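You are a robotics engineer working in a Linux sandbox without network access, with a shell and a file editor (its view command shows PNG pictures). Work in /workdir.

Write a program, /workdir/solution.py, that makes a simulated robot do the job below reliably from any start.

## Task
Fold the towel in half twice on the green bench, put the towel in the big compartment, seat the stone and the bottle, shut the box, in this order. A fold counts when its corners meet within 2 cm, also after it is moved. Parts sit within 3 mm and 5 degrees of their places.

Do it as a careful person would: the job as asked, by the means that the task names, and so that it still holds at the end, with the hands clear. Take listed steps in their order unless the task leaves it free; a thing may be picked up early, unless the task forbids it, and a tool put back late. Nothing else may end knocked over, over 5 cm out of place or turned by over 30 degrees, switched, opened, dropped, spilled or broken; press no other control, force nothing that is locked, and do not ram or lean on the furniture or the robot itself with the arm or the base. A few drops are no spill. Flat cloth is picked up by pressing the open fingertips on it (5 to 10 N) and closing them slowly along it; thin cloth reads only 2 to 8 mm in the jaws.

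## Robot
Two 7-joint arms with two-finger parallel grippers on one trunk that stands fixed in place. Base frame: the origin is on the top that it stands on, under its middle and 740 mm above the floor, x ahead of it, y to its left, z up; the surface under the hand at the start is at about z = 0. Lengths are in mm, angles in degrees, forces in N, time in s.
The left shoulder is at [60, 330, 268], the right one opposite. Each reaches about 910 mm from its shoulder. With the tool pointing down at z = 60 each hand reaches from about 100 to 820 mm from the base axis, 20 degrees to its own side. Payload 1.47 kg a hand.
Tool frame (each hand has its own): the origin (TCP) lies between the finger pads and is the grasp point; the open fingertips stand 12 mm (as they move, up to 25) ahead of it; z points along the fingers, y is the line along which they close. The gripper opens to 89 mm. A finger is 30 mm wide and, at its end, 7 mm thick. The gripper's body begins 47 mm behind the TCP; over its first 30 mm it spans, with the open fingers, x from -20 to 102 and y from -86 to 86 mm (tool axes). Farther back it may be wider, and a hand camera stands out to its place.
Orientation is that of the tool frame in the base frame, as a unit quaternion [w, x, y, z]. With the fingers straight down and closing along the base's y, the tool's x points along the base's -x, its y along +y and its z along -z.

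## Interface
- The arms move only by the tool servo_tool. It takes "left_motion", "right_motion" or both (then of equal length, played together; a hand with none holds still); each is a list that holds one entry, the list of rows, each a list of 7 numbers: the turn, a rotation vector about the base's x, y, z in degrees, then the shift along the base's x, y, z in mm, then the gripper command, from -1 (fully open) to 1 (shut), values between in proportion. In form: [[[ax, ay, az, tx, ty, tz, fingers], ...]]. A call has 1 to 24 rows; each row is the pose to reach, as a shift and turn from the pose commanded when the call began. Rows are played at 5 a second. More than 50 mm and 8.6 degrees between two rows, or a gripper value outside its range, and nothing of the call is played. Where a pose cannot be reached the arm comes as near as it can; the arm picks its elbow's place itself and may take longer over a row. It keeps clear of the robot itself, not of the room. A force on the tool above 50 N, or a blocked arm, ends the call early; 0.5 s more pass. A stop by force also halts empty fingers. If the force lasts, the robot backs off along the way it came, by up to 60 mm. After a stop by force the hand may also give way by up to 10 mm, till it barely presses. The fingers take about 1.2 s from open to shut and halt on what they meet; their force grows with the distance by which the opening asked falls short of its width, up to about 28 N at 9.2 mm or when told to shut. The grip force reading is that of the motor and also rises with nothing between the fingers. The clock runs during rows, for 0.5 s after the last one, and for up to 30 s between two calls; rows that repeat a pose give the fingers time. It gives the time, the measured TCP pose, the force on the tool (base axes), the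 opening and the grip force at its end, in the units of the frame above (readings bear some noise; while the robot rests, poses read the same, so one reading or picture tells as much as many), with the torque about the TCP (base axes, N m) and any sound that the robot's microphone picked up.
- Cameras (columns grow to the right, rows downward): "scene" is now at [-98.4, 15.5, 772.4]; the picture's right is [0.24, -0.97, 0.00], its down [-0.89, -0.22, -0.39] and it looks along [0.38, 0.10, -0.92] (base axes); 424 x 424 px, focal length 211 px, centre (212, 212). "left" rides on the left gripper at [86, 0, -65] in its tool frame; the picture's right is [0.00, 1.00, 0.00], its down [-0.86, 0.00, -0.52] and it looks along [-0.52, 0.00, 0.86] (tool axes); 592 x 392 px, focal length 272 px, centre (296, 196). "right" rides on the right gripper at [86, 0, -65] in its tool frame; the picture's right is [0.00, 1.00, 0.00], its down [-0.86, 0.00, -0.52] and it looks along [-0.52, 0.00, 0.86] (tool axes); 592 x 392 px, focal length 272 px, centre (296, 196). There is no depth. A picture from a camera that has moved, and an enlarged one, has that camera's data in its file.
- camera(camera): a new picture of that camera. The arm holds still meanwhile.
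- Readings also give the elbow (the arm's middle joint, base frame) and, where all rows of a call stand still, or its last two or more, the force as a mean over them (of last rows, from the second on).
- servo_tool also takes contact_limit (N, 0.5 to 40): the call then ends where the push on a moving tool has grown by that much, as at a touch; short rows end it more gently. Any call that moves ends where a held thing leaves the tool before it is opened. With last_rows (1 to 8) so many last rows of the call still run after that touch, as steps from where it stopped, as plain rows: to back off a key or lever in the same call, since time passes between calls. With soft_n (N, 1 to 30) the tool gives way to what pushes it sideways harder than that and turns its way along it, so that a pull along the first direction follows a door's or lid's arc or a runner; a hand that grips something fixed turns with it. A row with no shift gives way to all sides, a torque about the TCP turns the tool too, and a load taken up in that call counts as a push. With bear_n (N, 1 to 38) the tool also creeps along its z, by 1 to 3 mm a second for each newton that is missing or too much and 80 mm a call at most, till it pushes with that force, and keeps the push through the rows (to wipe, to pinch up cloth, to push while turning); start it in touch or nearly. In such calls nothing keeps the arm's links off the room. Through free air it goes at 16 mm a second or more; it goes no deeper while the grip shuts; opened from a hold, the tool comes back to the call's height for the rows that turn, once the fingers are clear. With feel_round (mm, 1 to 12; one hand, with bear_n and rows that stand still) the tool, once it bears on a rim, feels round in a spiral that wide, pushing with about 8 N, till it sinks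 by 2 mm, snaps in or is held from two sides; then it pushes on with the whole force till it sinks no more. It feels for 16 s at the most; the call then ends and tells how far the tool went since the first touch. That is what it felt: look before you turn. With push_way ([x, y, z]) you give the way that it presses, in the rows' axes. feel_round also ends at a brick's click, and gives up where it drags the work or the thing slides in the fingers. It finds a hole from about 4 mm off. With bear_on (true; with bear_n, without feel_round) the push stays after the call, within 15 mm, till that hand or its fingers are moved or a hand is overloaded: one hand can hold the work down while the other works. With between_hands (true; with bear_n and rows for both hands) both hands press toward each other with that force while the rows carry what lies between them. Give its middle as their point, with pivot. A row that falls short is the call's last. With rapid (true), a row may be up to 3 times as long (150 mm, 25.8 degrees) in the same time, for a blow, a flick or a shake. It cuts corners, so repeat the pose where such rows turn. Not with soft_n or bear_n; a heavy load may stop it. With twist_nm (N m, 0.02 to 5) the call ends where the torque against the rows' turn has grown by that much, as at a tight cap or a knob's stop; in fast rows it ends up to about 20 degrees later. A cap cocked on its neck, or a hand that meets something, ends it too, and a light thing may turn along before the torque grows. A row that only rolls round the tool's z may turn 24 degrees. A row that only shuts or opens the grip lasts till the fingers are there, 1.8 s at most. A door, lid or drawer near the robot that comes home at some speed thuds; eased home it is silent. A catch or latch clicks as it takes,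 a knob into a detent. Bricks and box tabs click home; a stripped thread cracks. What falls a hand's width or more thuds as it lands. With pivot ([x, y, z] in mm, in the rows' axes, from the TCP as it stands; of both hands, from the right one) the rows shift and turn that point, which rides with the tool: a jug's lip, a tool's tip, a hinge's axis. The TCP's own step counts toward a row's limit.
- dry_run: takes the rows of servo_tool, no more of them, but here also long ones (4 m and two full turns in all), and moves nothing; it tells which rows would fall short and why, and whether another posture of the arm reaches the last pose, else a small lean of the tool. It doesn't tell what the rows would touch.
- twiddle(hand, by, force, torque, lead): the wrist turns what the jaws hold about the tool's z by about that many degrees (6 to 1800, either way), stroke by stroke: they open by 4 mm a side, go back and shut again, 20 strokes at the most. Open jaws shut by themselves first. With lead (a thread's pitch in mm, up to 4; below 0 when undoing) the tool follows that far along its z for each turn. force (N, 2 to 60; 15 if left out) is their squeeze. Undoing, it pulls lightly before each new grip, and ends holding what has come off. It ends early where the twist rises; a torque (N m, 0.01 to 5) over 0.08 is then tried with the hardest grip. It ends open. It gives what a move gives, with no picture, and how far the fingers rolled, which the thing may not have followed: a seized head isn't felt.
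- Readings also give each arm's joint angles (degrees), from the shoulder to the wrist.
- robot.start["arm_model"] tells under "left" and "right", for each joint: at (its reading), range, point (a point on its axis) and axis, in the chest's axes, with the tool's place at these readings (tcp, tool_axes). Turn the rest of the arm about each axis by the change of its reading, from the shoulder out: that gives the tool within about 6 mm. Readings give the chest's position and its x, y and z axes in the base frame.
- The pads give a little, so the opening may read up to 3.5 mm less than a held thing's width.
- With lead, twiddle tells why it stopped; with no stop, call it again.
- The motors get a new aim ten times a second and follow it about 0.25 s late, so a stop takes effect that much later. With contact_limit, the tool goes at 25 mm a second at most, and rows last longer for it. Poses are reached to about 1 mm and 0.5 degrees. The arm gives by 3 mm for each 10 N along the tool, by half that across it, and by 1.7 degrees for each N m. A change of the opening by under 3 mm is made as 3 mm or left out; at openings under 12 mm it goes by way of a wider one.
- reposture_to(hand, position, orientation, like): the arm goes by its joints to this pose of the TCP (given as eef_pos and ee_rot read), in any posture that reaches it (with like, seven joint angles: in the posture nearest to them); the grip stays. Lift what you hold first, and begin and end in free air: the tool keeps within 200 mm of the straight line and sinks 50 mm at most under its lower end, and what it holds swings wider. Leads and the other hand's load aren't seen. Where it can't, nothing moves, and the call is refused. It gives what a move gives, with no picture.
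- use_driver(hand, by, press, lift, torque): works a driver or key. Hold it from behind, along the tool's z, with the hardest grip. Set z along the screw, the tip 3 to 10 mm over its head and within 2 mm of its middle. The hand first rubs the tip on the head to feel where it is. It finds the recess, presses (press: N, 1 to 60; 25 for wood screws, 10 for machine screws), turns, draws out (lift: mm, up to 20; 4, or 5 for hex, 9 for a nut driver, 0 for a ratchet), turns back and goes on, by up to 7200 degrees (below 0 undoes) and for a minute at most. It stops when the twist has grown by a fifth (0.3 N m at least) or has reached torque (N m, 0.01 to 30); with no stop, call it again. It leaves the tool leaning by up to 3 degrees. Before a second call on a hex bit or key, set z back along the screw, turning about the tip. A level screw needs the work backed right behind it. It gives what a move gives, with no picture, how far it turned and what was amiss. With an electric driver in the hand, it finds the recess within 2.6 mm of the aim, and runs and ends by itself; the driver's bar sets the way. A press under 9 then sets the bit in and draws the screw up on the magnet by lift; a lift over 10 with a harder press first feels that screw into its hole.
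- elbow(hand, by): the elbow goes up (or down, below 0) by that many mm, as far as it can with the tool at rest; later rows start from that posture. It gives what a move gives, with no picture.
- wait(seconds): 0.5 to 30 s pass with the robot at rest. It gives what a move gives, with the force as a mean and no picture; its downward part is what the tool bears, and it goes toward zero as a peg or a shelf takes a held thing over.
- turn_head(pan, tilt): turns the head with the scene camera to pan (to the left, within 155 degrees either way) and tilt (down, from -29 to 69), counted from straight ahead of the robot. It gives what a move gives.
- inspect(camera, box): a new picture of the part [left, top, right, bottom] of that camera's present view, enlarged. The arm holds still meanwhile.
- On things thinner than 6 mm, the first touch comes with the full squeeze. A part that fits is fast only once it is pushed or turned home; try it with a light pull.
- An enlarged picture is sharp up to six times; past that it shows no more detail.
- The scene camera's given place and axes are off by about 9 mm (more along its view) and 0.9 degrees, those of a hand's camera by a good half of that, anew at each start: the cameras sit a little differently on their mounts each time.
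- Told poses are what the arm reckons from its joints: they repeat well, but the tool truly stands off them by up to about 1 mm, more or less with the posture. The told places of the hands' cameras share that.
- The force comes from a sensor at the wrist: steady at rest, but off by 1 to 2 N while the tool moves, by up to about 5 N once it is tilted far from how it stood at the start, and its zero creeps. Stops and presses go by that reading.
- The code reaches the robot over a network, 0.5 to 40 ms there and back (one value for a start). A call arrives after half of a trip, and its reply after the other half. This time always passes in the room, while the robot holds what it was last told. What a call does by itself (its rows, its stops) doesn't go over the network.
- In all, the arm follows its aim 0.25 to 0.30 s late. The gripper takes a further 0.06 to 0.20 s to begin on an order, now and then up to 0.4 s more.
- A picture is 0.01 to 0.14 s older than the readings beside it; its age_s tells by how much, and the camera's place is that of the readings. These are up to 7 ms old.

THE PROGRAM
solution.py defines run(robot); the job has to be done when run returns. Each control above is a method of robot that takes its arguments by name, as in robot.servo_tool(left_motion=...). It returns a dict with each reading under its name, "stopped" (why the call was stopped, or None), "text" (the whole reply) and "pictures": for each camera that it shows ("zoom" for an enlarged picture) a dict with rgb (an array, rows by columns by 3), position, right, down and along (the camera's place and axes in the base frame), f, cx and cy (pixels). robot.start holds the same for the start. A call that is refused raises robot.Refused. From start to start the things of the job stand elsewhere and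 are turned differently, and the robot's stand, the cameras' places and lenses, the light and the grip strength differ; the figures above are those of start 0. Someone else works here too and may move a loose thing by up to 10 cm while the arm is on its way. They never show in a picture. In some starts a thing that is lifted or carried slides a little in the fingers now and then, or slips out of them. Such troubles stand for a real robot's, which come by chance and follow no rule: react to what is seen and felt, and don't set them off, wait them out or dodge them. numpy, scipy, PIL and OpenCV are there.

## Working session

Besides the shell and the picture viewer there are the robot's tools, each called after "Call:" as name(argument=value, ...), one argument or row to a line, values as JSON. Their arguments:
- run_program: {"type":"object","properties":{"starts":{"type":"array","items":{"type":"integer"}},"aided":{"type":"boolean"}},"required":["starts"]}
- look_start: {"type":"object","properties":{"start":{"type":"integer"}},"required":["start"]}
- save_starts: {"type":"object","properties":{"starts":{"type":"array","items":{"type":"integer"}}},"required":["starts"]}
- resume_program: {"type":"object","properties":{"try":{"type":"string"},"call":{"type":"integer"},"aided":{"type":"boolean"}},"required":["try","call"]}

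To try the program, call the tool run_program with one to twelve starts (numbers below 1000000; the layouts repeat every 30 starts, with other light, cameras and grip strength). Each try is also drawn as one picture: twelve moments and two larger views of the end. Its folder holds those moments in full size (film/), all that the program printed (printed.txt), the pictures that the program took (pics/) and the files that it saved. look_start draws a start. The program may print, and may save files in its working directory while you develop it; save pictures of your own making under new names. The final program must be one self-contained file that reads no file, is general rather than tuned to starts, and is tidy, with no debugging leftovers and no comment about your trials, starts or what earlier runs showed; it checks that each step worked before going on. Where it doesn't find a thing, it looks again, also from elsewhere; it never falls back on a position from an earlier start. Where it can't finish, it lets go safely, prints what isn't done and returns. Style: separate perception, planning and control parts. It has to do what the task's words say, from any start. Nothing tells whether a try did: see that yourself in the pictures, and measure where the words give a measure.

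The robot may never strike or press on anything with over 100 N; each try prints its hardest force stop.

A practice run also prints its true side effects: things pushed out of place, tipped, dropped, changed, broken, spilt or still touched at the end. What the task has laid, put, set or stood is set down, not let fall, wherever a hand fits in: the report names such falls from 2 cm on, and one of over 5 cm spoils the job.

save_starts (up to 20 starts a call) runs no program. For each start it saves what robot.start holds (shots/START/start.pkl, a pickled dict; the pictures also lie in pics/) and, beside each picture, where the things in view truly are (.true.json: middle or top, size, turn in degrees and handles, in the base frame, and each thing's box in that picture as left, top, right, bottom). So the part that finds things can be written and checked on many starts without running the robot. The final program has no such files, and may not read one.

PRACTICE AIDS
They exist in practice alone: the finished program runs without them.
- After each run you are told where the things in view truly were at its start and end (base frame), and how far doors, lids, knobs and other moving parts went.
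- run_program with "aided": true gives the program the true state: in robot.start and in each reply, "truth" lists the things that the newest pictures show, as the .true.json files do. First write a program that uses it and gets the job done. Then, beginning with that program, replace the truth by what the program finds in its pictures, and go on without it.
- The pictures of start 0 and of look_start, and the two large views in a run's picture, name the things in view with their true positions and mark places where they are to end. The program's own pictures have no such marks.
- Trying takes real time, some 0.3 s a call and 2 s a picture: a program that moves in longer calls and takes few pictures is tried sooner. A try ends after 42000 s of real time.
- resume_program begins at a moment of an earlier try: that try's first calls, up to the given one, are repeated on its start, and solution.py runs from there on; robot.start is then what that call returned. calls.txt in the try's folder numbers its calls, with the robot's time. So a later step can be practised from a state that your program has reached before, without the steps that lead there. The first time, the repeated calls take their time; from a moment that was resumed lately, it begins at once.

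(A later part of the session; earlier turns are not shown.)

```bash
cd /workdir && cat src/h_control.py
```

```text
# ======================================================================================
# Control
# ======================================================================================

def persist(step, tries):
    """Repeats a step, which looks anew each time, till it goes through."""
    for tries_left in range(tries - 1, -1, -1):
        try:
            return step()
        except Trouble:
            if not tries_left:
                raise


class Arms:
    """Moves the arms and keeps the last readings and the commanded poses."""

    ROWS_PER_CALL = 21

    def __init__(self, robot):
        self.robot = robot
        self.reply = robot.start
        self.aim = {hand: self.pose(hand) for hand in HANDS}
        self.opening = {hand: min(self.width(hand) + 0.1, FULL_OPENING) for hand in HANDS}
        self.refused = []

    def pose(self, hand):
        w, x, y, z = self.reply[f"{hand}_ee_rot"]
        return Pose(np.array(self.reply[f"{hand}_eef_pos"], float), Rotation.from_quat([x, y, z, w]).as_matrix())

    def joints(self, hand):
        return np.array(self.reply[f"{hand}_joint angles"], float) * JOINT_SIGNS[hand]

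    def width(self, hand):
        return float(self.reply[f"{hand}_grip_width"])

    def holds_cloth(self, hand):
        return self.opening[hand] < 1 and self.width(hand) > 0.8

    def force(self, hand):
        return np.array(self.reply[f"{hand}_wrist_force"], float)

    def load(self, hand):
        """The force on the tool and the moment about its origin, in N and N mm."""
        return np.array([self.reply[f"{hand}_wrist_force"], self.reply[f"{hand}_moment"]], float) * [[1], [1000]]

    def _rows(self, hand, poses, openings):
        """The rows for these poses; a hand that has fallen behind catches up over several of them."""
        aim, last, rows = self.aim[hand], self.aim[hand], []
        for pose, opening in zip(poses, openings):
            shift, swing = pose.point - last.point, turn_vector(pose.axes @ last.axes.T)
            part = 1 / max(1.0, norm(shift) / 49.0, norm(swing) / 8.5)
            last = Pose(last.point + part * shift, turn_matrix(part * swing) @ last.axes)
            rows.append([*turn_vector(last.axes @ aim.axes.T), *(last.point - aim.point), np.clip(1 - 2 * opening / FULL_OPENING, -1, 1)])
        return [np.array(rows).tolist()]

    def play(self, paths, openings=None, lenient=False, **options):
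        """Plays a list of poses for each given hand. Returns whether a touch that was asked for ended it.

        With `lenient` the hands go on when something leaves their fingers or they fall a little short of a pose.
        """
        count = max(len(path) for path in paths.values())
        paths = {hand: list(path) + [path[-1]] * (count - len(path)) for hand, path in paths.items()}
        grips = {hand: np.broadcast_to((openings or self.opening)[hand], count) for hand in paths}
        first = 0
        while first < count:
            part = slice(first, min(first + self.ROWS_PER_CALL, count))
            motions = {f"{hand}_motion": self._rows(hand, paths[hand][part], grips[hand][part]) for hand in paths}
            try:
                self.reply = self.robot.servo_tool(**motions, **options)
            except self.robot.Refused as refusal:
                raise Trouble(f"a move was refused: {refusal}")
            stopped = self.reply["stopped"] or ""
            hitch = re.search(r"row (\d+).*left the tool", stopped) if stopped else re.search(r"out of reach.*?row (\d+)", self.reply["text"])
            first = min(first + max(int(hitch[1]), 1), part.stop) if hitch else part.stop
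            for hand in paths:
                self.opening[hand] = float(grips[hand][first - 1])
                lost = stopped or hitch or "bear_n" in options or "soft_n" in options
                self.aim[hand] = self.pose(hand) if lost else paths[hand][first - 1]
            if "as much as was asked" in stopped or "feel_round" in options:
                return True
            near = all(norm(self.pose(hand).point - paths[hand][first - 1].point) < (80 if stopped else 30) for hand in paths)
            if (stopped or hitch) and not (lenient and hitch and near):
                raise Trouble(stopped or "out of reach")
        return False

    def move(self, goals, step=45.0, settle=0, **options):
        """Takes the given hands on straight ways to their goals, all arriving together."""
        count = max(len(straight(self.aim[hand], goal, step)) for hand, goal in goals.items())
        return self.play({hand: straight(self.aim[hand], goal, count=count) + [goal] * settle
                          for hand, goal in goals.items()}, **options)

    def shift(self, hand, shift, **options):
        return self.move({hand: self.aim[hand].shifted(shift)}, **options)

    def settle(self, hand, goal):
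        """Moves to `goal` and takes up what the arm falls short of it."""
        self.move({hand: goal}, settle=1)
        pose = self.pose(hand)
        self.move({hand: Pose(2 * goal.point - pose.point, goal.axes @ pose.axes.T @ goal.axes)}, settle=1)

    def grip(self, openings, rows=1):
        ramps = {hand: np.linspace(self.opening[hand], opening, rows + 1)[1:] for hand, opening in openings.items()}
        self.play({hand: [self.aim[hand]] * rows for hand in openings}, ramps, lenient=True)

    def open(self, hand):
        if self.opening[hand] < FULL_OPENING - 0.5:
            self.grip({hand: FULL_OPENING})

    def reposture(self, hand, joints):
        pose = arm_chain(hand, joints)[2]
        x, y, z, w = Rotation.from_matrix(pose.axes).as_quat()
        try:
            self.reply = self.robot.reposture_to(hand=hand, position=pose.point.tolist(), orientation=[w, x, y, z],
                                                 like=(joints * JOINT_SIGNS[hand]).tolist())
        except self.robot.Refused as refusal:
            self.refused.append((hand, joints))
            raise Trouble(f"a posture was refused: {refusal}")
        arrived = norm(self.pose(hand).point - pose.point) < 4.0
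        self.aim[hand] = pose if arrived else self.pose(hand)
        if self.reply["stopped"] or not arrived:
            raise Trouble(self.reply["stopped"] or "the arm did not reach its posture")

    def wait(self, seconds):
        self.reply = self.robot.wait(seconds=seconds)


class Eyes:
    """Takes the pictures and learns how the cameras sit on their mounts."""

    def __init__(self, arms):
        self.arms = arms
        self.mounts = {name: [] for name in (*HANDS, "scene")}
        self.last = {}

    def _view(self, name, picture):
        mount = np.median(self.mounts[name], axis=0) if self.mounts[name] else np.zeros(6)
        return View(picture, mount, self.last[name].bench_tint if name in self.last else None)

    def look(self, name):
        view = self._view(name, self.arms.robot.camera(camera=name)["pictures"][name])
        if name in HANDS and self.arms.width(name) > FULL_OPENING - 1 and len(self.mounts[name]) < 7:
            mount = hand_camera_mount(view, self.arms.pose(name), self.arms.width(name))
            if mount is not None:
                self.mounts[name].append(mount)
                view = view.mounted(np.median(self.mounts[name], axis=0))
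        self.last[name] = view
        return view

    def turn_head(self, pan, tilt):
        self.arms.reply = self.arms.robot.turn_head(pan=float(pan), tilt=tilt)
        return self.look("scene")

    def enlarge(self, name, points):
        """A new picture of that part of a camera's last view in which these points lie."""
        whole = self.last[name]
        pixels, size = whole.project(points), np.array(whole.rgb.shape[1::-1])
        sides = size * min((np.ptp(pixels, axis=0) / size).max(), 1.0)
        first = ((pixels.min(0) + pixels.max(0) - sides) / 2).clip(0, size - sides)
        box = [int(value) for value in (*first, *(first + sides))]
        return self._view(name, self.arms.robot.inspect(camera=name, box=box)["pictures"]["zoom"])


class Workplace:
    """Keeps what is known about the bench and takes the hands safely about it."""

    def __init__(self, robot):
        self.arms = Arms(robot)
        self.eyes = Eyes(self.arms)
        self.bench = self.wall = self.towel = None
        self.things = {}

    @property
    def room(self):
        prisms = {name: thing.prism for name, thing in self.things.items()}
        if self.towel is not None:
            prisms["towel"] = self.towel.prism
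        point, normal = self.wall
        return Room(self.bench, [(point + normal * (20.0 if self.eyes.mounts["scene"] else 50.0), normal)], prisms,
                    self.arms.refused)

    def _route(self, hand, joints, load=None):
        arms = self.arms
        room = self.room.without(load.name) if load else self.room
        points = arms.pose(hand).inward(load.skin) if load else None

        def gap_of(postures):
            return posture_gap(hand, postures, room, arms.joints(other(hand)), arms.width(hand), points)

        route = find_route(hand, arms.joints(hand), joints, gap_of, room)
        if route is None:
            arms.refused.append((hand, joints))
            raise Trouble(f"no clear way for the {hand} arm")
        return route

    def go(self, hand, joints, load=None):
        if np.abs(joints - self.arms.joints(hand)).max() > 1.0:
            for posture in self._route(hand, joints, load):
                self.arms.reposture(hand, posture)

    @staticmethod
    def _posture(hand, pose):
        joints = upright_posture(hand, pose)
        if joint_slack(joints) < 0:
            raise Trouble(f"the {hand} arm cannot take that pose")
        return joints

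    def travel(self, hand, pose, load=None):
        self.go(hand, self._posture(hand, pose), load)

    def steer(self, hand, pose):
        """Like `travel`, but slowly and with the tool led all along its way."""
        route = [self.arms.joints(hand), *self._route(hand, self._posture(hand, pose))]
        if len(route) > 2: note("STEER detour", hand, np.round(route))
        way = np.concatenate([np.linspace(start, goal, int(norm(goal - start) / 7) + 2)[1:] for start, goal in zip(route, route[1:])])
        self.arms.play({hand: [arm_chain(hand, joints)[2] for joints in way] + [pose] * 2}, lenient=True)

    def rise(self, *hands):
        """Takes the hands up from the bench, round whatever part of the robot is over them."""
        for _ in range(3):
            low = {hand: self.arms.aim[hand].at(125.0) for hand in hands if self.arms.aim[hand].point[2] < 115.0}
            try:
                return low and self.arms.move(low)
            except Trouble:
                for hand in low:
                    self._give_way(hand)

    def rest(self, *hands):
        """Takes the hands out of the way; where one is in the other's way, it parts them first."""
        self.rise(*hands)
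        order = sorted(hands, key=lambda hand: norm(self.arms.aim[hand].point - SHOULDER[hand]))
        for tries_left in range(5, -1, -1):
            try:
                for hand in order:
                    self.go(hand, resting_posture(hand))
                return
            except Trouble:
                self.arms.refused[:] = [(arm, joints) for arm, joints in self.arms.refused if (joints != resting_posture(arm)).any()]
                if not tries_left:
                    raise
                self._give_way(hand)
                order = [other(hand), hand]

    def _give_way(self, hand):
        """Rights a hand and shifts it a little, the way that gives its arm the most room."""
        arms, aim = self.arms, self.arms.aim[hand]
        axes = turn_matrix(35 * np.cross(UP, aim.axes[:, 2])) @ aim.axes
        goals = [Pose(aim.point + 40 * unit(way), axes) for way in itertools.product((-1, 0, 1), (-1, 0, 1), (0, 1))]
        postures = np.array([follow(hand, arms.joints(hand), [goal])[0] for goal in goals])
        margins = np.minimum(arm_margin(hand, postures, self.room.without("towel").with_open_box(), arms.width(hand)),
                             arms_gap({hand: postures, other(hand): arms.joints(other(hand))}) - 33)
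        with contextlib.suppress(Trouble):
            arms.move({hand: goals[margins.argmax()]}, step=15.0, lenient=True)

    def _aim_camera(self, target, distance, avoid=None):
        """Points a hand's camera at a target from well away from the point `avoid`. Returns the hand, or None."""
        for hand in sorted(HANDS * 2, key=lambda hand: abs(norm(target - SHOULDER[hand]) - 480)):
            joints = looking_posture(hand, target, distance, self.room, self.arms.joints(hand), avoid)
            if joints is not None:
                self.rest(other(hand))
                self.rise(hand)
                with contextlib.suppress(Trouble):
                    self.go(hand, joints)
                    self.arms.open(hand)
                    return hand
        self.rest(*HANDS)
        self.overlook()
        return None

    def overlook(self):
        return self.eyes.turn_head(self.bench.centre[1] / 15 if self.bench else 0.0, 62.0)

    def look_at(self, target, distance=340.0, avoid=None):
        hand = self._aim_camera(target, distance, avoid)
        return self.eyes.look(hand) if hand else self.eyes.enlarge("scene", target + drum(200, 0, 40))

    def scan(self, points, distance):
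        """Three enlarged pictures of some points from a row of places, and then one of all that is round them."""
        arms, target = self.arms, (points.min(0) + points.max(0)) / 2
        hand = self._aim_camera(target, distance) or self._aim_camera(target, 400.0)
        if hand is None:
            raise Trouble("no hand gets a look at the towel")
        whole, start = self.eyes.look(hand), arms.aim[hand]
        shifts = np.linspace(-0.38, 0.38, 11)[:, None] * distance * start.axes[:, 1]
        ends = []
        for way in (shifts[5::-1], shifts[5:]):
            postures = follow(hand, arms.joints(hand), [start.shifted(shift) for shift in way])
            gaps = posture_gap(hand, postures, self.room, arms.joints(other(hand)))
            ends.append(way[np.cumprod(np.minimum(posture_margin(hand, postures, self.room), gaps - 10)[1:] > 0).sum()])
        views = []
        for shift in np.linspace(*ends, 3)[[0, 2, 1]]:
            arms.move({hand: start.shifted(shift)}, settle=2, lenient=True)
            views.append(self.eyes.enlarge(hand, points - shift))
        return views + [whole]

    def _note(self, views, names):
        """Notes where the views show the named things."""
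        found = [find_thing(view, name, self.bench) for view in views for name in names]
        for thing, _ in sorted(found, key=lambda match: -match[1]):
            if thing and thing.name not in self.things and all(
                    known.prism.distance(thing.centre) > 0 for known in self.things.values()):
                self.things[thing.name] = turn_insert_ahead(views, thing) if thing.name == "box" else thing

    def search(self, names, looks):
        """Looks for things anew: with the head, then with the hands wherever the bare bench has not been seen."""
        for name in names:
            self.things.pop(name, None)
        self.rest(*HANDS)
        self.overlook()
        views = overview = [self.eyes.enlarge("scene", at_height(self.bench.outward((along, 0.0)), 0.0) + drum(330, 0, 40))
                            for along in (-290.0, 0.0, 290.0)]
        unseen = replace(self.bench, size=np.subtract(self.bench.size, 60)).lattice(20)
        for looks_left in range(looks, -1, -1):
            self._note(views, [name for name in names if name not in self.things])
            for view in views:
                points = at_height(unseen, 0.0)
                unseen = unseen[(view.sample(view.material("bench"), view.project(points)) < 0.5) | (view.pixel_size(points) > 2.4)]
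            hidden = unseen[self.room.without("towel").clearance(unseen) > 12]
            if set(names) <= set(self.things) or not len(hidden) or not looks_left:
                break
            near = norm(hidden[:, None] - hidden) < 130
            spot = hidden[near[near.sum(1).argmax()]].mean(0)
            views = [self.look_at(at_height(spot, 0.0))]
            unseen = unseen[norm(unseen - spot) > 110]
        return overview

    def measure(self, name):
        """Looks at a thing from near by; searches the bench, the box and the lid if it is not where it was."""
        if name not in self.things or not self.look_round(self.things[name]):
            last = self.things.get(name)
            self.search([name], 10)
            guesses = [self.things[name]] if name in self.things else []
            guesses += [Thing(name, standing(prism.centre, last.yaw if last else 0.0))
                        for prism in self.room.without(name, "stone", "bottle").prisms.values()]
            if not any(self.look_round(guess) for guess in guesses):
                raise Trouble(f"the {name} was not found")
        return self.things[name]

    def look_round(self, guess):
        """Looks for a thing near a guess, from two sides if need be. Returns whether it is found."""
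        name, target = guess.name, at_height(guess.centre, 20.0)
        distance = 340.0 if name in ("box", "lid") else 270.0
        views = []
        for _ in range(2):
            views.append(self.look_at(target, distance, views[0].pose.point if views else None))
            if self.recognise(views[-1], guess):
                return True
        thing = name != "box" and locate_roughly(views, name, guess.centre, guess.yaw)
        if thing:
            self.things[name] = thing
        return bool(thing)

    def recognise(self, view, guess):
        """Notes where a view shows a thing lying on the bare bench near a guess. Returns whether it does."""
        name = guess.name
        thing, support = fit_thing([view], name, (*guess.centre, guess.yaw), standing if guess.upright else lying)
        if support < 0.6 or not looks_right(view, thing):
            thing, _ = find_thing(view, name, disc(guess.centre, 250.0))
        others = self.room.without(name, "towel", "stone", "bottle").prisms.values() if name != "box" else ()
        if thing is None or any(prism.distance(thing.prism.lattice(20)).min() < -6 for prism in others):
            return False
        self.things[name] = turn_insert_ahead([view], thing) if name == "box" else thing
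        return True

    def find_towel(self, near=None):
        """Looks at the towel till nearly all of its outline has been seen against the bench, and then scans it."""
        if near is None:
            self.rest(*HANDS)
            near = Towel([self.overlook()], self.bench).prism.centre
        views = []
        for _ in range(3):
            views.append(self.look_at(at_height(near, 0.0), 500.0, views[-1].pose.point if views else None))
            self.towel = Towel(views, self.bench)
            if (~self.towel.free).sum() < 60:
                break
            near = (self.towel.prism.centre + self.towel.outline[~self.towel.free].mean(0)) / 2
        self._note(views, [name for name in SEATS if name not in self.things])
        rim = self.towel.outline + 25 * unit(self.towel.outline - self.towel.prism.centre)
        distance = np.clip(1.15 * norm(np.array(self.towel.prism.size)), 360.0, 500.0)
        self.towel = Towel(self.scan(at_height(rim, 5.0), distance) + views * (len(views) > 1), self.bench)
        return self.towel

    def _learn_mount(self, hand):
        """Shows a hand's camera its open fingers before one background after another."""
        self.arms.open(hand)
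        for wrist in (0.0, 100.0, -100.0, 50.0, -50.0):
            if len(self.eyes.mounts[hand]) < 3:
                self.go(hand, np.r_[resting_posture(hand)[:6], wrist])
                self.eyes.look(hand)
        self.rest(hand)

    def survey(self):
        self.bench, self.wall = find_bench(self.overlook())
        self.rest(*HANDS)
        for hand in HANDS:
            self._learn_mount(hand)
        self.bench, self.wall = find_bench(self.overlook())
        overview = self.search(["box", "lid"], 5)
        self.eyes.mounts["scene"] = [scene_camera_mount(overview, [self.measure("lid"), self.measure("box")])]
        self.eyes.last["scene"] = self.eyes.last["scene"].mounted(self.eyes.mounts["scene"][0])
        self.bench, self.wall = find_bench(self.eyes.last["scene"])
        self.search(["stone", "bottle"], 5)
```

```bash
cd /workdir && cat src/d_towel.py && cat src/b_view.py && cat dev/t9.py
```

```text
# ======================================================================================
# Perception: the towel
# ======================================================================================

def blurred(image, width):
    return cv2.GaussianBlur(image, (0, 0), float(width))


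def grain_of(view, point):
    """The fine pattern that a view shows on things as far away as `point`, with the same contrast all over."""
    pixel = view.pixel_size(point)
    shade = np.log(view.rgb @ np.float32([1.0, 0.6, 0.0]) + 8)
    grain = blurred(shade, 0.7 / pixel) - blurred(shade, 2.5 / pixel)
    return grain / np.sqrt(blurred(grain ** 2, 2.0 / pixel) + 1e-6)


class Relief:
    """The height of what lies on a part of the bench: that at which the grain of several views agrees."""

    LEVELS = np.arange(-6.0, 56.0)

    def __init__(self, views, grid):
        self.grid = grid
        grains = [grain_of(view, at_height(grid.points.mean((0, 1)), 0.0)) for view in views]
        shown = ([grid.show(view, grain, level) for view, grain in zip(views, grains)] for level in self.LEVELS)
        accord = np.array([np.mean([a * b for a, b in itertools.combinations(sheets, 2)], axis=0) for sheets in shown])
        bare = np.all([grid.show(view, view.material("bench"), 0.0) > 0.99 for view in views], axis=0)
        near, wide = (np.array([blurred(sheet, width / grid.cell) for sheet in accord]) for width in (3.0, 7.0))
        smooth = ndimage.gaussian_filter1d(near + ndimage.maximum_filter1d(wide, 5, axis=0), 0.8, axis=0)
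        peak = smooth[1:-1].argmax(0) + 1
        below, best, above = (np.take_along_axis(smooth, peak[None] + step, 0)[0] for step in (-1, 0, 1))
        heights = self.LEVELS[peak] + np.clip((above - below) / np.maximum(4 * best - 2 * below - 2 * above, 1e-6), -1, 1)
        self.heights = ndimage.median_filter(heights, 5) - self._ground(accord, ndimage.binary_erosion(bare, iterations=6))

    def _ground(self, accord, bare):
        """The plane on which the bare bench seems to lie."""
        offsets = self.grid.points - self.grid.points.mean((0, 1))
        terms, sectors = at_height(offsets / 300, 1.0), heading(offsets) // 30
        patches = [patch for patch in (bare & (sectors == sector) for sector in range(-6, 6)) if patch.sum() > 300]
        profiles = [accord[:13, patch].mean(1) for patch in patches]
        levels = [np.average(self.LEVELS[:13], weights=(profile - 0.6 * profile.max()).clip(1e-9)) for profile in profiles]
        rows = np.reshape([terms[patch].mean(0) for patch in patches], (-1, 3))
        return terms @ least_squares(lambda plane: np.r_[rows @ plane - levels, 0.2 * plane], np.zeros(3), loss="soft_l1", f_scale=0.4).x

    def at(self, points):
        return self.grid.read(self.heights, points)


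def crossing(first, second):
    """Where the straight lines through two runs of points meet."""
    (a, u), (b, v) = ((points.mean(0), np.linalg.svd(points - points.mean(0))[2][0]) for points in (first, second))
    return a + u * np.linalg.lstsq(np.stack([u, -v], 1), b - a, rcond=None)[0][0]


@dataclass
class Corner:
    """A corner of the towel's outline; `merit` is near 1 if it is shaped like one of the cloth's own, lying flat."""
    index: int
    point: np.ndarray
    inward: float
    spread: float
    merit: float

    @property
    def frame(self):
        return np.r_[self.point, self.inward]


class Towel:
    """The towel as some views show it from above. Its outline, at the height `level`, runs anticlockwise with a point every millimetre."""

    def __init__(self, views, bench, level=1.5, ground="bench"):
        self.views = views
        grid = Grid(bench.centre, np.ptp(bench.corners(), axis=0) / 2, 1.25)
        bare, cover = (np.any([grid.show(view, view.material(name), level) > 0.5 for view in views], axis=0) for name in (ground, "towel"))
        cover = ndimage.binary_opening(cover & ~bare & (bench.distance(grid.points) < -8), iterations=2)
        contours = cv2.findContours(ndimage.binary_dilation(cover).astype(np.uint8), cv2.RETR_EXTERNAL, cv2.CHAIN_APPROX_NONE)[0]
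        self.area = max(map(cv2.contourArea, contours), default=0.0) * grid.cell ** 2
        if self.area < 3000:
            raise Trouble("the towel is not in view")
        points = ndimage.gaussian_filter1d(grid.place(max(contours, key=cv2.contourArea)[::-1, 0]), 1.5, axis=0, mode="wrap")
        lengths = np.r_[0, np.cumsum(norm(np.diff(points, axis=0)))]
        self.outline = np.stack([np.interp(np.arange(0, lengths[-1]), lengths, values) for values in points.T], -1)
        self.prism = bounding_rect(self.outline, 50.0)
        self.free = grid.read(bare, self.outline - 4 * direction(self.inward(np.arange(len(self.outline)), 4))) > 0.5

    @cached_property
    def relief(self):
        low, high = self.outline.min(0), self.outline.max(0)
        return Relief(self.views[:3], Grid((low + high) / 2, (high - low) / 2 + 40, 1.1))

    def at(self, index):
        return self.outline[np.asarray(index, int) % len(self.outline)]

    def inward(self, index, reach=15):
        return heading(left_of(self.at(index + reach) - self.at(index - reach)))

    def depth_inside(self, point):
        return cv2.pointPolygonTest(self.outline.astype(np.float32), tuple(map(float, point[:2])), True)

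    def thinness(self, frame):
        """Near 1 if the cloth round a frame is a single layer on the bench."""
        patch = Rect(frame[:2], frame[2], (22.0, 26.0)).lattice(4)
        return 1 / (1 + (max(np.percentile(self.relief.at(patch), 60) - 2.5, 0.0) / 3.5) ** 2)

    def bend(self, index, reach):
        return wrap(self.inward(index + reach // 2 + 2, reach // 2) - self.inward(index - reach // 2 - 2, reach // 2))

    def straight_run(self, index, way):
        """How far the outline runs straight from a corner on, forwards (way 1) or backwards (-1)."""
        for length in range(20, 320, 5):
            points = self.at(index + way * np.arange(5, length))
            if np.abs((points - points[0]) @ left_of(unit(points[-1] - points[0]))).max() > 1.5 + length / 50:
                break
        return length - 5

    def smooth_run(self, index, way):
        """How far the outline runs from a corner on before it has a kink, as where an edge dives under a fold."""
        lengths = np.arange(25, 320)
        return int(lengths[(np.abs(self.bend(index + way * lengths, 10)) > 33) | (lengths == 319)][0])

    @cached_property
    def corners(self):
        bends = self.bend(np.arange(len(self.outline)), 16)
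        corners = []
        for index in np.flatnonzero((bends > 45) & (bends == ndimage.maximum_filter1d(bends, 31, mode="wrap"))):
            runs = [self.straight_run(index, way) for way in (-1, 1)]
            legs = [self.at(index + way * np.arange(5, min(run, 45))) for way, run in zip((-1, 1), runs)]
            point, ways = crossing(*legs), [unit(leg[-1] - leg[0]) for leg in legs]
            angle = np.degrees(np.arccos(ways[0] @ ways[1]))
            faults = [(angle - 90) / (14 if angle > 90 else 40), max(norm(point - self.at(index)) - 3, 0) / 6,
                      *(max(1 - run / 50, 0) for run in runs), 3 * (1 - self.free.take(index + np.arange(-30, 31), mode="wrap").mean())]
            corners.append(Corner(index, point, heading(sum(ways)), angle, 1 / (1 + np.square(faults).sum())))
        return sorted(corners, key=lambda corner: -corner.merit)

    def corner_near(self, point, inward, reach, merit):
        """The corner of at least that merit which lies near a point and opens about that way, or None."""
        return next((corner for corner in self.corners if corner.merit > merit
                     and norm(corner.point - point) < reach and abs(wrap(corner.inward - inward)) < 30), None)

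    def seen_from(self, frame):
        return Rect(frame[:2], frame[2], (0, 0)).inward(self.outline)

    def aligned(self, frame):
        """The frame, turned so as to lie along and across the outline near it."""
        near = np.flatnonzero(self.free & (norm(self.outline - frame[:2]) < 130))
        return placed(frame, 0.0, 0.0, np.median(np.r_[0.0, wrap(self.inward(near) - frame[2], 90.0)]))

    def edge(self, frame, lanes):
        """The points, in a frame, at which the cloth begins ahead of it and between two lines to its left."""
        points = self.seen_from(frame)
        facing = np.abs(wrap(self.inward(np.arange(len(points)), 6) - frame[2])) < 50
        chosen = self.free & facing & (points[:, 1] > min(lanes)) & (points[:, 1] < max(lanes))
        if chosen.sum() < 8:
            raise Trouble("an edge of the towel is not where it should be")
        return points[chosen]

    def square_corner(self, guess):
        """The frame at which the outermost edges of the layers would meet; like the `guess`, it faces into the cloth between them."""
        for _ in range(2):
            ahead = [np.percentile(self.edge(placed(guess, 0.0, 0.0, 45 * side), (-5 * side, -65 * side)) @ (1, -0.05 * side), 15) for side in (1, -1)]
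            guess = placed(guess, (ahead[0] + ahead[1]) / np.sqrt(2), (ahead[0] - ahead[1]) / np.sqrt(2))
        return guess

    def overlaps(self, prism):
        return (prism.distance(self.outline) < -10).sum() > 40

    def is_seen_by(self, view):
        """Whether a later view still shows the outline where it was."""
        shift = 8 * direction(self.inward(np.arange(len(self.outline))))
        inner, outer = (view.project(at_height(self.outline + side * shift, 1.5)) for side in (1, -1))
        towel, bench = view.material("towel"), view.material("bench")
        right, wrong = view.sample(towel, inner) * view.sample(bench, outer), view.sample(bench, inner)
        return right @ self.free + 10 > 0.7 * wrong @ self.free


class HemGauge:
    """Tells from views of a hand's side how deep a hem runs between its nearly shut fingers."""

    def __init__(self, view, tool):
        """Finds the near fingertip, as a grey block with cloth on three sides; `fit` is near 1 if it is clearly seen."""
        pattern = np.ones((49, 18), np.float32)
        pattern[6:43, 6:] = -1
        fits = cv2.matchTemplate(self._cloth(view, tool), pattern / pattern.size, cv2.TM_CCORR)[:, 10:30]
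        self.row, self.column = np.add(np.unravel_index(fits.argmax(), fits.shape), (43, 16))
        self.fit = fits.max()

    @staticmethod
    def _cloth(view, tool):
        """The plane between the fingers in millimetres, from ahead of their tips backwards: 1 for cloth, -1 for grey."""
        ahead, aside = np.meshgrid(np.arange(50.0, -45.0, -1), np.arange(-50.0, 45.0))
        pixels = view.project(tool.outward(np.stack([aside, 0 * aside, ahead], -1)))
        return np.clip(6 * (view.sample(view.colours[..., 0], pixels) - 0.52), -1, 1)

    def depth(self, view, tool):
        """How much of the far finger the cloth hides."""
        strip = self._cloth(view, tool)[self.row + 3:self.row + 12, self.column:].mean(0)
        return float(np.r_[0, np.cumsum(strip)].argmax())


# ======================================================================================
# Perception: cameras and colours
# ======================================================================================

class View:
    """One picture with its camera. `mount` corrects the told camera pose: a shift and a turn in its own axes."""

    def __init__(self, picture, mount, bench_tint=None):
        self.rgb = np.asarray(picture["rgb"], np.float32)
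        self.linear = self.rgb ** 2 / 255
        self.greenness = self.linear[..., 1] - self.linear[..., 0]
        self.focal = float(picture["f"])
        self.middle = np.array([picture["cx"], picture["cy"]], float) - 0.5
        axes = np.array([picture["right"], picture["down"], picture["along"]], float).T
        self.told = Pose(np.array(picture["position"], float), Rotation.from_matrix(axes).as_matrix())
        self.pose = self.told.then(Pose(mount[:3], turn_matrix(mount[3:])))
        logs = np.log(cv2.GaussianBlur(self.rgb, (0, 0), 0.6) + 4.0)
        colours = np.stack([logs[..., 0] - logs[..., 1], logs[..., 1] - logs[..., 2], logs.mean(-1)], -1)
        self.bench_tint = self._bench_tint(colours, bench_tint)
        self.colours = colours - self.bench_tint

    @staticmethod
    def _bench_tint(colours, earlier):
        green = (colours[..., 0] < -0.15) & (colours[..., 1] > 0.08) & (colours[..., 1] < 0.45) & (colours[..., 2] > 3.5)
        if green.mean() > 0.03:
            return np.median(colours[green], axis=0)
        return np.array([-0.28, 0.27, 4.6], np.float32) if earlier is None else earlier

    def mounted(self, mount):
        view = copy.copy(self)
        view.pose = self.told.then(Pose(mount[:3], turn_matrix(mount[3:])))
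        return view

    def project(self, points):
        local = self.pose.inward(points)
        depth = np.where(local[..., 2:] > 1.0, local[..., 2:], 1e-3)
        return self.middle + self.focal * local[..., :2] / depth

    def rays(self, pixels):
        flat = (np.asarray(pixels, float) - self.middle) / self.focal
        return unit(np.concatenate([flat, np.ones(flat.shape[:-1] + (1,))], -1) @ self.pose.axes.T)

    def on_plane(self, pixels, z):
        rays = self.rays(pixels)
        return self.pose.point + rays * (z - self.pose.point[2]) / np.minimum(rays[..., 2:], -1e-3)

    def holds(self, pixels, border=1.0):
        size = np.array(self.rgb.shape[1::-1]) - 1
        return ((pixels >= border) & (pixels <= size - border)).all(-1)

    def sample(self, image, pixels, outside=0.0):
        pixels = np.clip(pixels, -1e4, 1e4).astype(np.float32)
        sheet = pixels.reshape(-1, pixels.shape[-2], 2)
        values = cv2.remap(np.asarray(image, np.float32), sheet, None, cv2.INTER_LINEAR,
                           borderMode=cv2.BORDER_CONSTANT, borderValue=(outside,) * 3)
        return values.reshape(pixels.shape[:-1] + np.shape(image)[2:])

    def pixel_size(self, point):
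        return self.pose.inward(point)[..., 2] / self.focal

    def material(self, name):
        """Mask of a material, told by its colour against that of the bench top."""
        red, yellow, light = np.moveaxis(self.colours, -1, 0)
        if name == "bench":
            return (red < 0.14) & (np.abs(yellow) < 0.2)
        if name == "towel":
            return (red > 0.42) & (yellow < -0.04 + 0.1 * (red - 0.9).clip(0)) & (light > -1.7)
        if name == "box":
            return (red > 0.2) & (yellow > -0.08) & ~self.material("towel")
        if name == "wood":
            return (red > 0.3) & (red < 0.62) & (yellow > -0.02) & (light > -1.0)
        if name == "stone":
            return (red > 0.58) & (yellow > 0.09) & (light > -1.2)
        if name == "dark":
            return (light < -0.75) & (red > 0.1) & (red < 0.7)
        if name == "finger":
            return ndimage.binary_opening((red > 0.1) & (red < 0.45) & (light < -0.3), iterations=3)
        if name == "grey":
            return (red > 0.14) & (red < 0.42) & (yellow < -0.1)
        return (red > 0.14) & (red < 0.44) & (yellow < 0.03) & (light > -0.1)


class Grid:
    """Square cells on a level plane, for looking at the bench from straight above."""

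    def __init__(self, centre, half_size, cell):
        self.cell = cell
        self.origin = np.asarray(centre, float)[:2] - half_size
        counts = np.ceil(2 * np.broadcast_to(half_size, 2) / cell).astype(int) + 1
        self.points = self.place(np.stack(np.meshgrid(np.arange(counts[0]), np.arange(counts[1])), -1))

    def place(self, cells):
        return self.origin + np.asarray(cells, float) * self.cell

    def cells(self, points):
        return (np.asarray(points, float)[..., :2] - self.origin) / self.cell

    def show(self, view, image, z, outside=0.0):
        return view.sample(image, view.project(at_height(self.points, z)), outside)

    def read(self, image, points, outside=0.0):
        cells = self.cells(points)
        return ndimage.map_coordinates(np.asarray(image, float), [cells[..., 1], cells[..., 0]], order=1, cval=outside)
import sys; sys.path.insert(0,'/workdir/dev')
from off import *
np.set_printoptions(precision=0,suppress=True,linewidth=200)
def true_room(s):
    T=things_of(s); b=rect_of(T['green bench']); n=left_of(direction(b.yaw)); n*=np.sign(n[0])*(1 if b.centre[0]<230 else -1)
    th={k:Thing(k,standing(T[v]['centre'],T[v]['yaw'],-6*(k=='lid'))) for k,v in NAMES.items() if v in T}
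    return Room(b,[(b.centre-n*325,n)],{k:t.prism for k,t in th.items()},[]),th
def spans(y,m,lim=3):
    ok=m>lim; out=[]
    for sl in ndimage.find_objects(ndimage.label(ok)[0]): out.append(f'{y[sl].min():.0f}..{y[sl].max():.0f}({m[sl].max():.0f})')
    return ','.join(out)
if __name__=='__main__':
  for s in (0,1,2,5,6,7,13,16,19):
    room,th=true_room(s); room=room.without(*SEATS); n=room.walls[0][1]
    E=np.array([np.r_[room.bench.centre+n*345+left_of(n)*a,heading(-n)] for a in range(-590,591,8)])
    free=np.min([room.clearance(placed(E,a,b)[:,:2]) for a in (40,80,120,160) for b in (-78,-40,0,40,78)],axis=0)
    print(s,'free',spans(E[:,1],free))
    for hand in HANDS:
      for T in (45.,35.):
        m=np.max([np.min([poise((Jaw(hand,side),),[placed(E,a)],h,[T],room,o)[1] for a,h,o in ((-20,40,60.),(12,0,60.),(-8,5,5.))],axis=0) for side in (1,-1)],axis=0)
        print('   ',hand,T,spans(E[:,1],m),end='')
      for p in (60,90):
        m=np.max([poise((Jaw(hand,1),),[placed(E,p,0,t)],0.,[0.],room,80.)[1] for t in range(0,360,45)],axis=0)
        print('  push',p,spans(E[:,1],m),end='')
      print()
```

```bash
cd /workdir && sed -n 1,251p src/a_head.py
```

```text
"""Fold the towel twice, pack the cleaning kit and shut its box.

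Lengths are in mm and angles in degrees, in the robot's base frame, unless a name says otherwise.
The file has four parts: perception (pictures to poses), planning (poses to motions),
control (motions to robot calls) and the job, which ties them together step by step.
"""
import contextlib
import copy
import itertools
import re
from dataclasses import dataclass, field, replace
from functools import cached_property

import cv2
import numpy as np
from scipy import ndimage
from scipy.optimize import least_squares
from scipy.spatial.transform import Rotation

HANDS = ("left", "right")
SIDES = {"left": 1, "right": -1}
UP = np.array([0.0, 0.0, 1.0])
FULL_OPENING = 89.0


class Trouble(Exception):
    """A step did not work out; the caller may look again and retry."""


# ======================================================================================
# Geometry shared by all parts
# ======================================================================================

def other(hand):
    return HANDS[hand == "left"]


def unit(vector):
    vector = np.asarray(vector, float)
    return vector / np.maximum(np.linalg.norm(vector, axis=-1, keepdims=True), 1e-9)


def norm(vector):
    return np.linalg.norm(vector, axis=-1)


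def heading(vector):
    vector = np.asarray(vector, float)
    return np.degrees(np.arctan2(vector[..., 1], vector[..., 0]))


def direction(angle):
    angle = np.radians(angle)
    return np.stack([np.cos(angle), np.sin(angle)], -1)


def left_of(vector):
    vector = np.asarray(vector, float)
    return np.stack([-vector[..., 1], vector[..., 0]], -1)


def wrap(angle, period=360.0):
    return (angle + period / 2) % period - period / 2


def at_height(xy, z):
    xy = np.asarray(xy, float)[..., :2]
    return np.concatenate([xy, np.broadcast_to(z, xy.shape[:-1])[..., None]], -1)


def placed(frames, along, across=0.0, turned=0.0):
    """The frames that lie ahead of and to the left of the given ones. A frame on the bench is (x, y, facing)."""
    ahead = direction(frames[..., 2])
    return np.concatenate([frames[..., :2] + along * ahead + across * left_of(ahead), frames[..., 2:3] + turned], -1)


def moved(frame, origin, goals):
    """Where a frame gets to if it goes along with one that moves from `origin` to `goals`."""
    return placed(goals, *Rect(origin[:2], origin[2], (0, 0)).inward(frame), frame[2] - origin[2])


def turn(axis, angle):
    """Rotation matrices about the axis 0, 1 or 2, for one angle or an array of angles."""
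    angle = np.radians(angle)
    i, j = (axis + 1) % 3, (axis + 2) % 3
    matrix = np.zeros(np.shape(angle) + (3, 3))
    matrix[..., axis, axis] = 1.0
    matrix[..., i, i] = matrix[..., j, j] = np.cos(angle)
    matrix[..., j, i] = np.sin(angle)
    matrix[..., i, j] = -matrix[..., j, i]
    return matrix


def turn_vector(matrix):
    return Rotation.from_matrix(matrix).as_rotvec(degrees=True)


def turn_matrix(vector):
    return Rotation.from_rotvec(vector, degrees=True).as_matrix()


FINGERS_DOWN = np.diag([-1.0, 1.0, -1.0])


def tool_axes(yaw, pitch=0.0, roll=0.0):
    """Fingers down with the camera on the side opposite to `yaw`; a positive pitch leans the wrist that way too."""
    return turn(2, yaw) @ turn(0, roll) @ turn(1, pitch) @ FINGERS_DOWN


def tip_length(opening):
    """How far the fingertips stand ahead of the tool's origin; the fingers swing on links of 55 mm."""
    return np.sqrt(55.0 ** 2 - (opening / 2 - 9.0) ** 2) - 30.0


@dataclass
class Pose:
    point: np.ndarray
    axes: np.ndarray

    def shifted(self, shift):
        return Pose(self.point + shift, self.axes)

    def at(self, z):
        return Pose(at_height(self.point, z), self.axes)

    def outward(self, local):
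        return self.point + np.asarray(local, float) @ self.axes.T

    def inward(self, points):
        return (np.asarray(points, float) - self.point) @ self.axes

    def then(self, local):
        return Pose(self.point + (self.axes @ local.point[..., None])[..., 0], self.axes @ local.axes)

    def __getitem__(self, index):
        return Pose(self.point[index], self.axes[index])

    def inverse(self):
        return Pose(-self.point @ self.axes, self.axes.T)


@dataclass
class Rect:
    """An upright prism on the bench: a rectangle with its first side along `yaw`, grown all round by `rim`."""
    centre: np.ndarray
    yaw: float
    size: tuple
    height: float = 0.0
    rim: float = 0.0

    def outward(self, local):
        local = np.asarray(local, float)
        along = direction(self.yaw)
        return self.centre + local[..., :1] * along + local[..., 1:2] * left_of(along)

    def inward(self, points):
        along = direction(self.yaw)
        return (np.asarray(points, float)[..., :2] - self.centre) @ np.stack([along, left_of(along)], 1)

    def corners(self):
        return self.outward(np.array([[1, 1], [-1, 1], [-1, -1], [1, -1]]) * (np.array(self.size) / 2 + self.rim))

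    def lattice(self, spacing):
        steps = [np.linspace(-side / 2, side / 2, int(side / spacing) + 2) for side in self.size]
        return self.outward(np.stack(np.meshgrid(*steps), -1).reshape(-1, 2))

    def distance(self, points):
        """Signed distance from the outline, negative inside."""
        along, across = np.moveaxis(np.abs(self.inward(points)) - np.array(self.size) / 2, -1, 0)
        return np.sqrt(along.clip(0) ** 2 + across.clip(0) ** 2) + np.maximum(along, across).clip(max=0) - self.rim


def disc(centre, radius, height=0.0):
    return Rect(np.asarray(centre, float)[:2], 0.0, (0.0, 0.0), height, radius)


def bounding_rect(points, height=0.0):
    centre, size, yaw = cv2.minAreaRect(np.asarray(points, np.float32)[:, :2].copy())
    if size[0] < size[1]:
        size, yaw = size[::-1], yaw + 90
    return Rect(np.array(centre), yaw, size, height)


def cuboid(length, width, low, high):
    return np.array(list(itertools.product((-length / 2, length / 2), (-width / 2, width / 2), (low, high))))


def drum(radius, low, high):
    return np.concatenate([at_height(radius * direction(np.arange(0, 360, 15)), z) for z in (low, high)])


# ======================================================================================
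# The things of the job and the fixed parts of the robot
# ======================================================================================

BOTTLE_BODY, BOTTLE_CAP = drum(13.9, 0, 30.5), drum(6.9, 35, 44.3)
HULLS = {"box": cuboid(202, 264, 0, 62), "shut box": cuboid(202, 264, 0, 67), "lid": cuboid(202, 264, 6, 11),
         "stone": cuboid(75, 25, 0, 25), "bottle": np.r_[BOTTLE_BODY, BOTTLE_CAP]}
KNOB = drum(15, 11, 39)
BOX_WALL, BOX_FLOOR, INSERT_TOP = 7.0, 6.0, 20.0
COMPARTMENT = Rect(np.array([0.0, -31.0]), 0.0, (188.0, 188.0))
SEATS = {"stone": (37.6, 88.15, 8.0), "bottle": (-50.05, 89.9, 8.0), "lid": (0.0, 0.0, 56.0)}
POCKETS = {"stone": cuboid(76.6, 26.4, 12, 12) + SEATS["stone"], "bottle": drum(14.8, 12, 12) + SEATS["bottle"]}
TOWEL_SIDE = 300.0
SHOULDER = {"left": np.array([60.0, 330.0, 268.0]), "right": np.array([60.0, -330.0, 268.0])}
FEET = [disc((x, side * 330), radius, height) for x, radius, height in ((60, 63, 14), (60, 50, 268), (-15, 25, 60))
        for side in (1, -1)] + [disc((0, 0), 46, 100)]


@dataclass
class Thing:
    """A rigid thing; its pose is that of the middle of its underside."""
    name: str
    pose: Pose

    @property
    def upright(self):
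        return self.pose.axes[2, 2] > 0.9

    @property
    def yaw(self):
        return float(heading(self.pose.axes[:, 0 if self.upright else 2]))

    @property
    def prism(self):
        points = self.pose.outward(np.r_[HULLS[self.name], KNOB] if self.name == "lid" else HULLS[self.name])
        return bounding_rect(points, points[:, 2].max())

    @property
    def centre(self):
        return self.prism.centre

    @property
    def floor(self):
        """The height of what it rests on."""
        return self.pose.point[2] - (0.0 if self.upright else 14.0)

    @property
    def skin(self):
        """Points all over its top and its underside."""
        low = self.pose.outward(HULLS[self.name])[:, 2].min()
        return np.concatenate([at_height(self.prism.lattice(45), z) for z in (low, self.prism.height)])


def standing(xy, yaw, z=0.0):
    return Pose(at_height(xy, z), turn(2, yaw))


def lying(xy, yaw, z=0.0):
    """The pose of the bottle on its side, with its middle over `xy` and its cap towards `yaw`."""
    return Pose(at_height(xy - 22.5 * direction(yaw), z + 14.0), turn(2, yaw) @ turn(1, 90))
```

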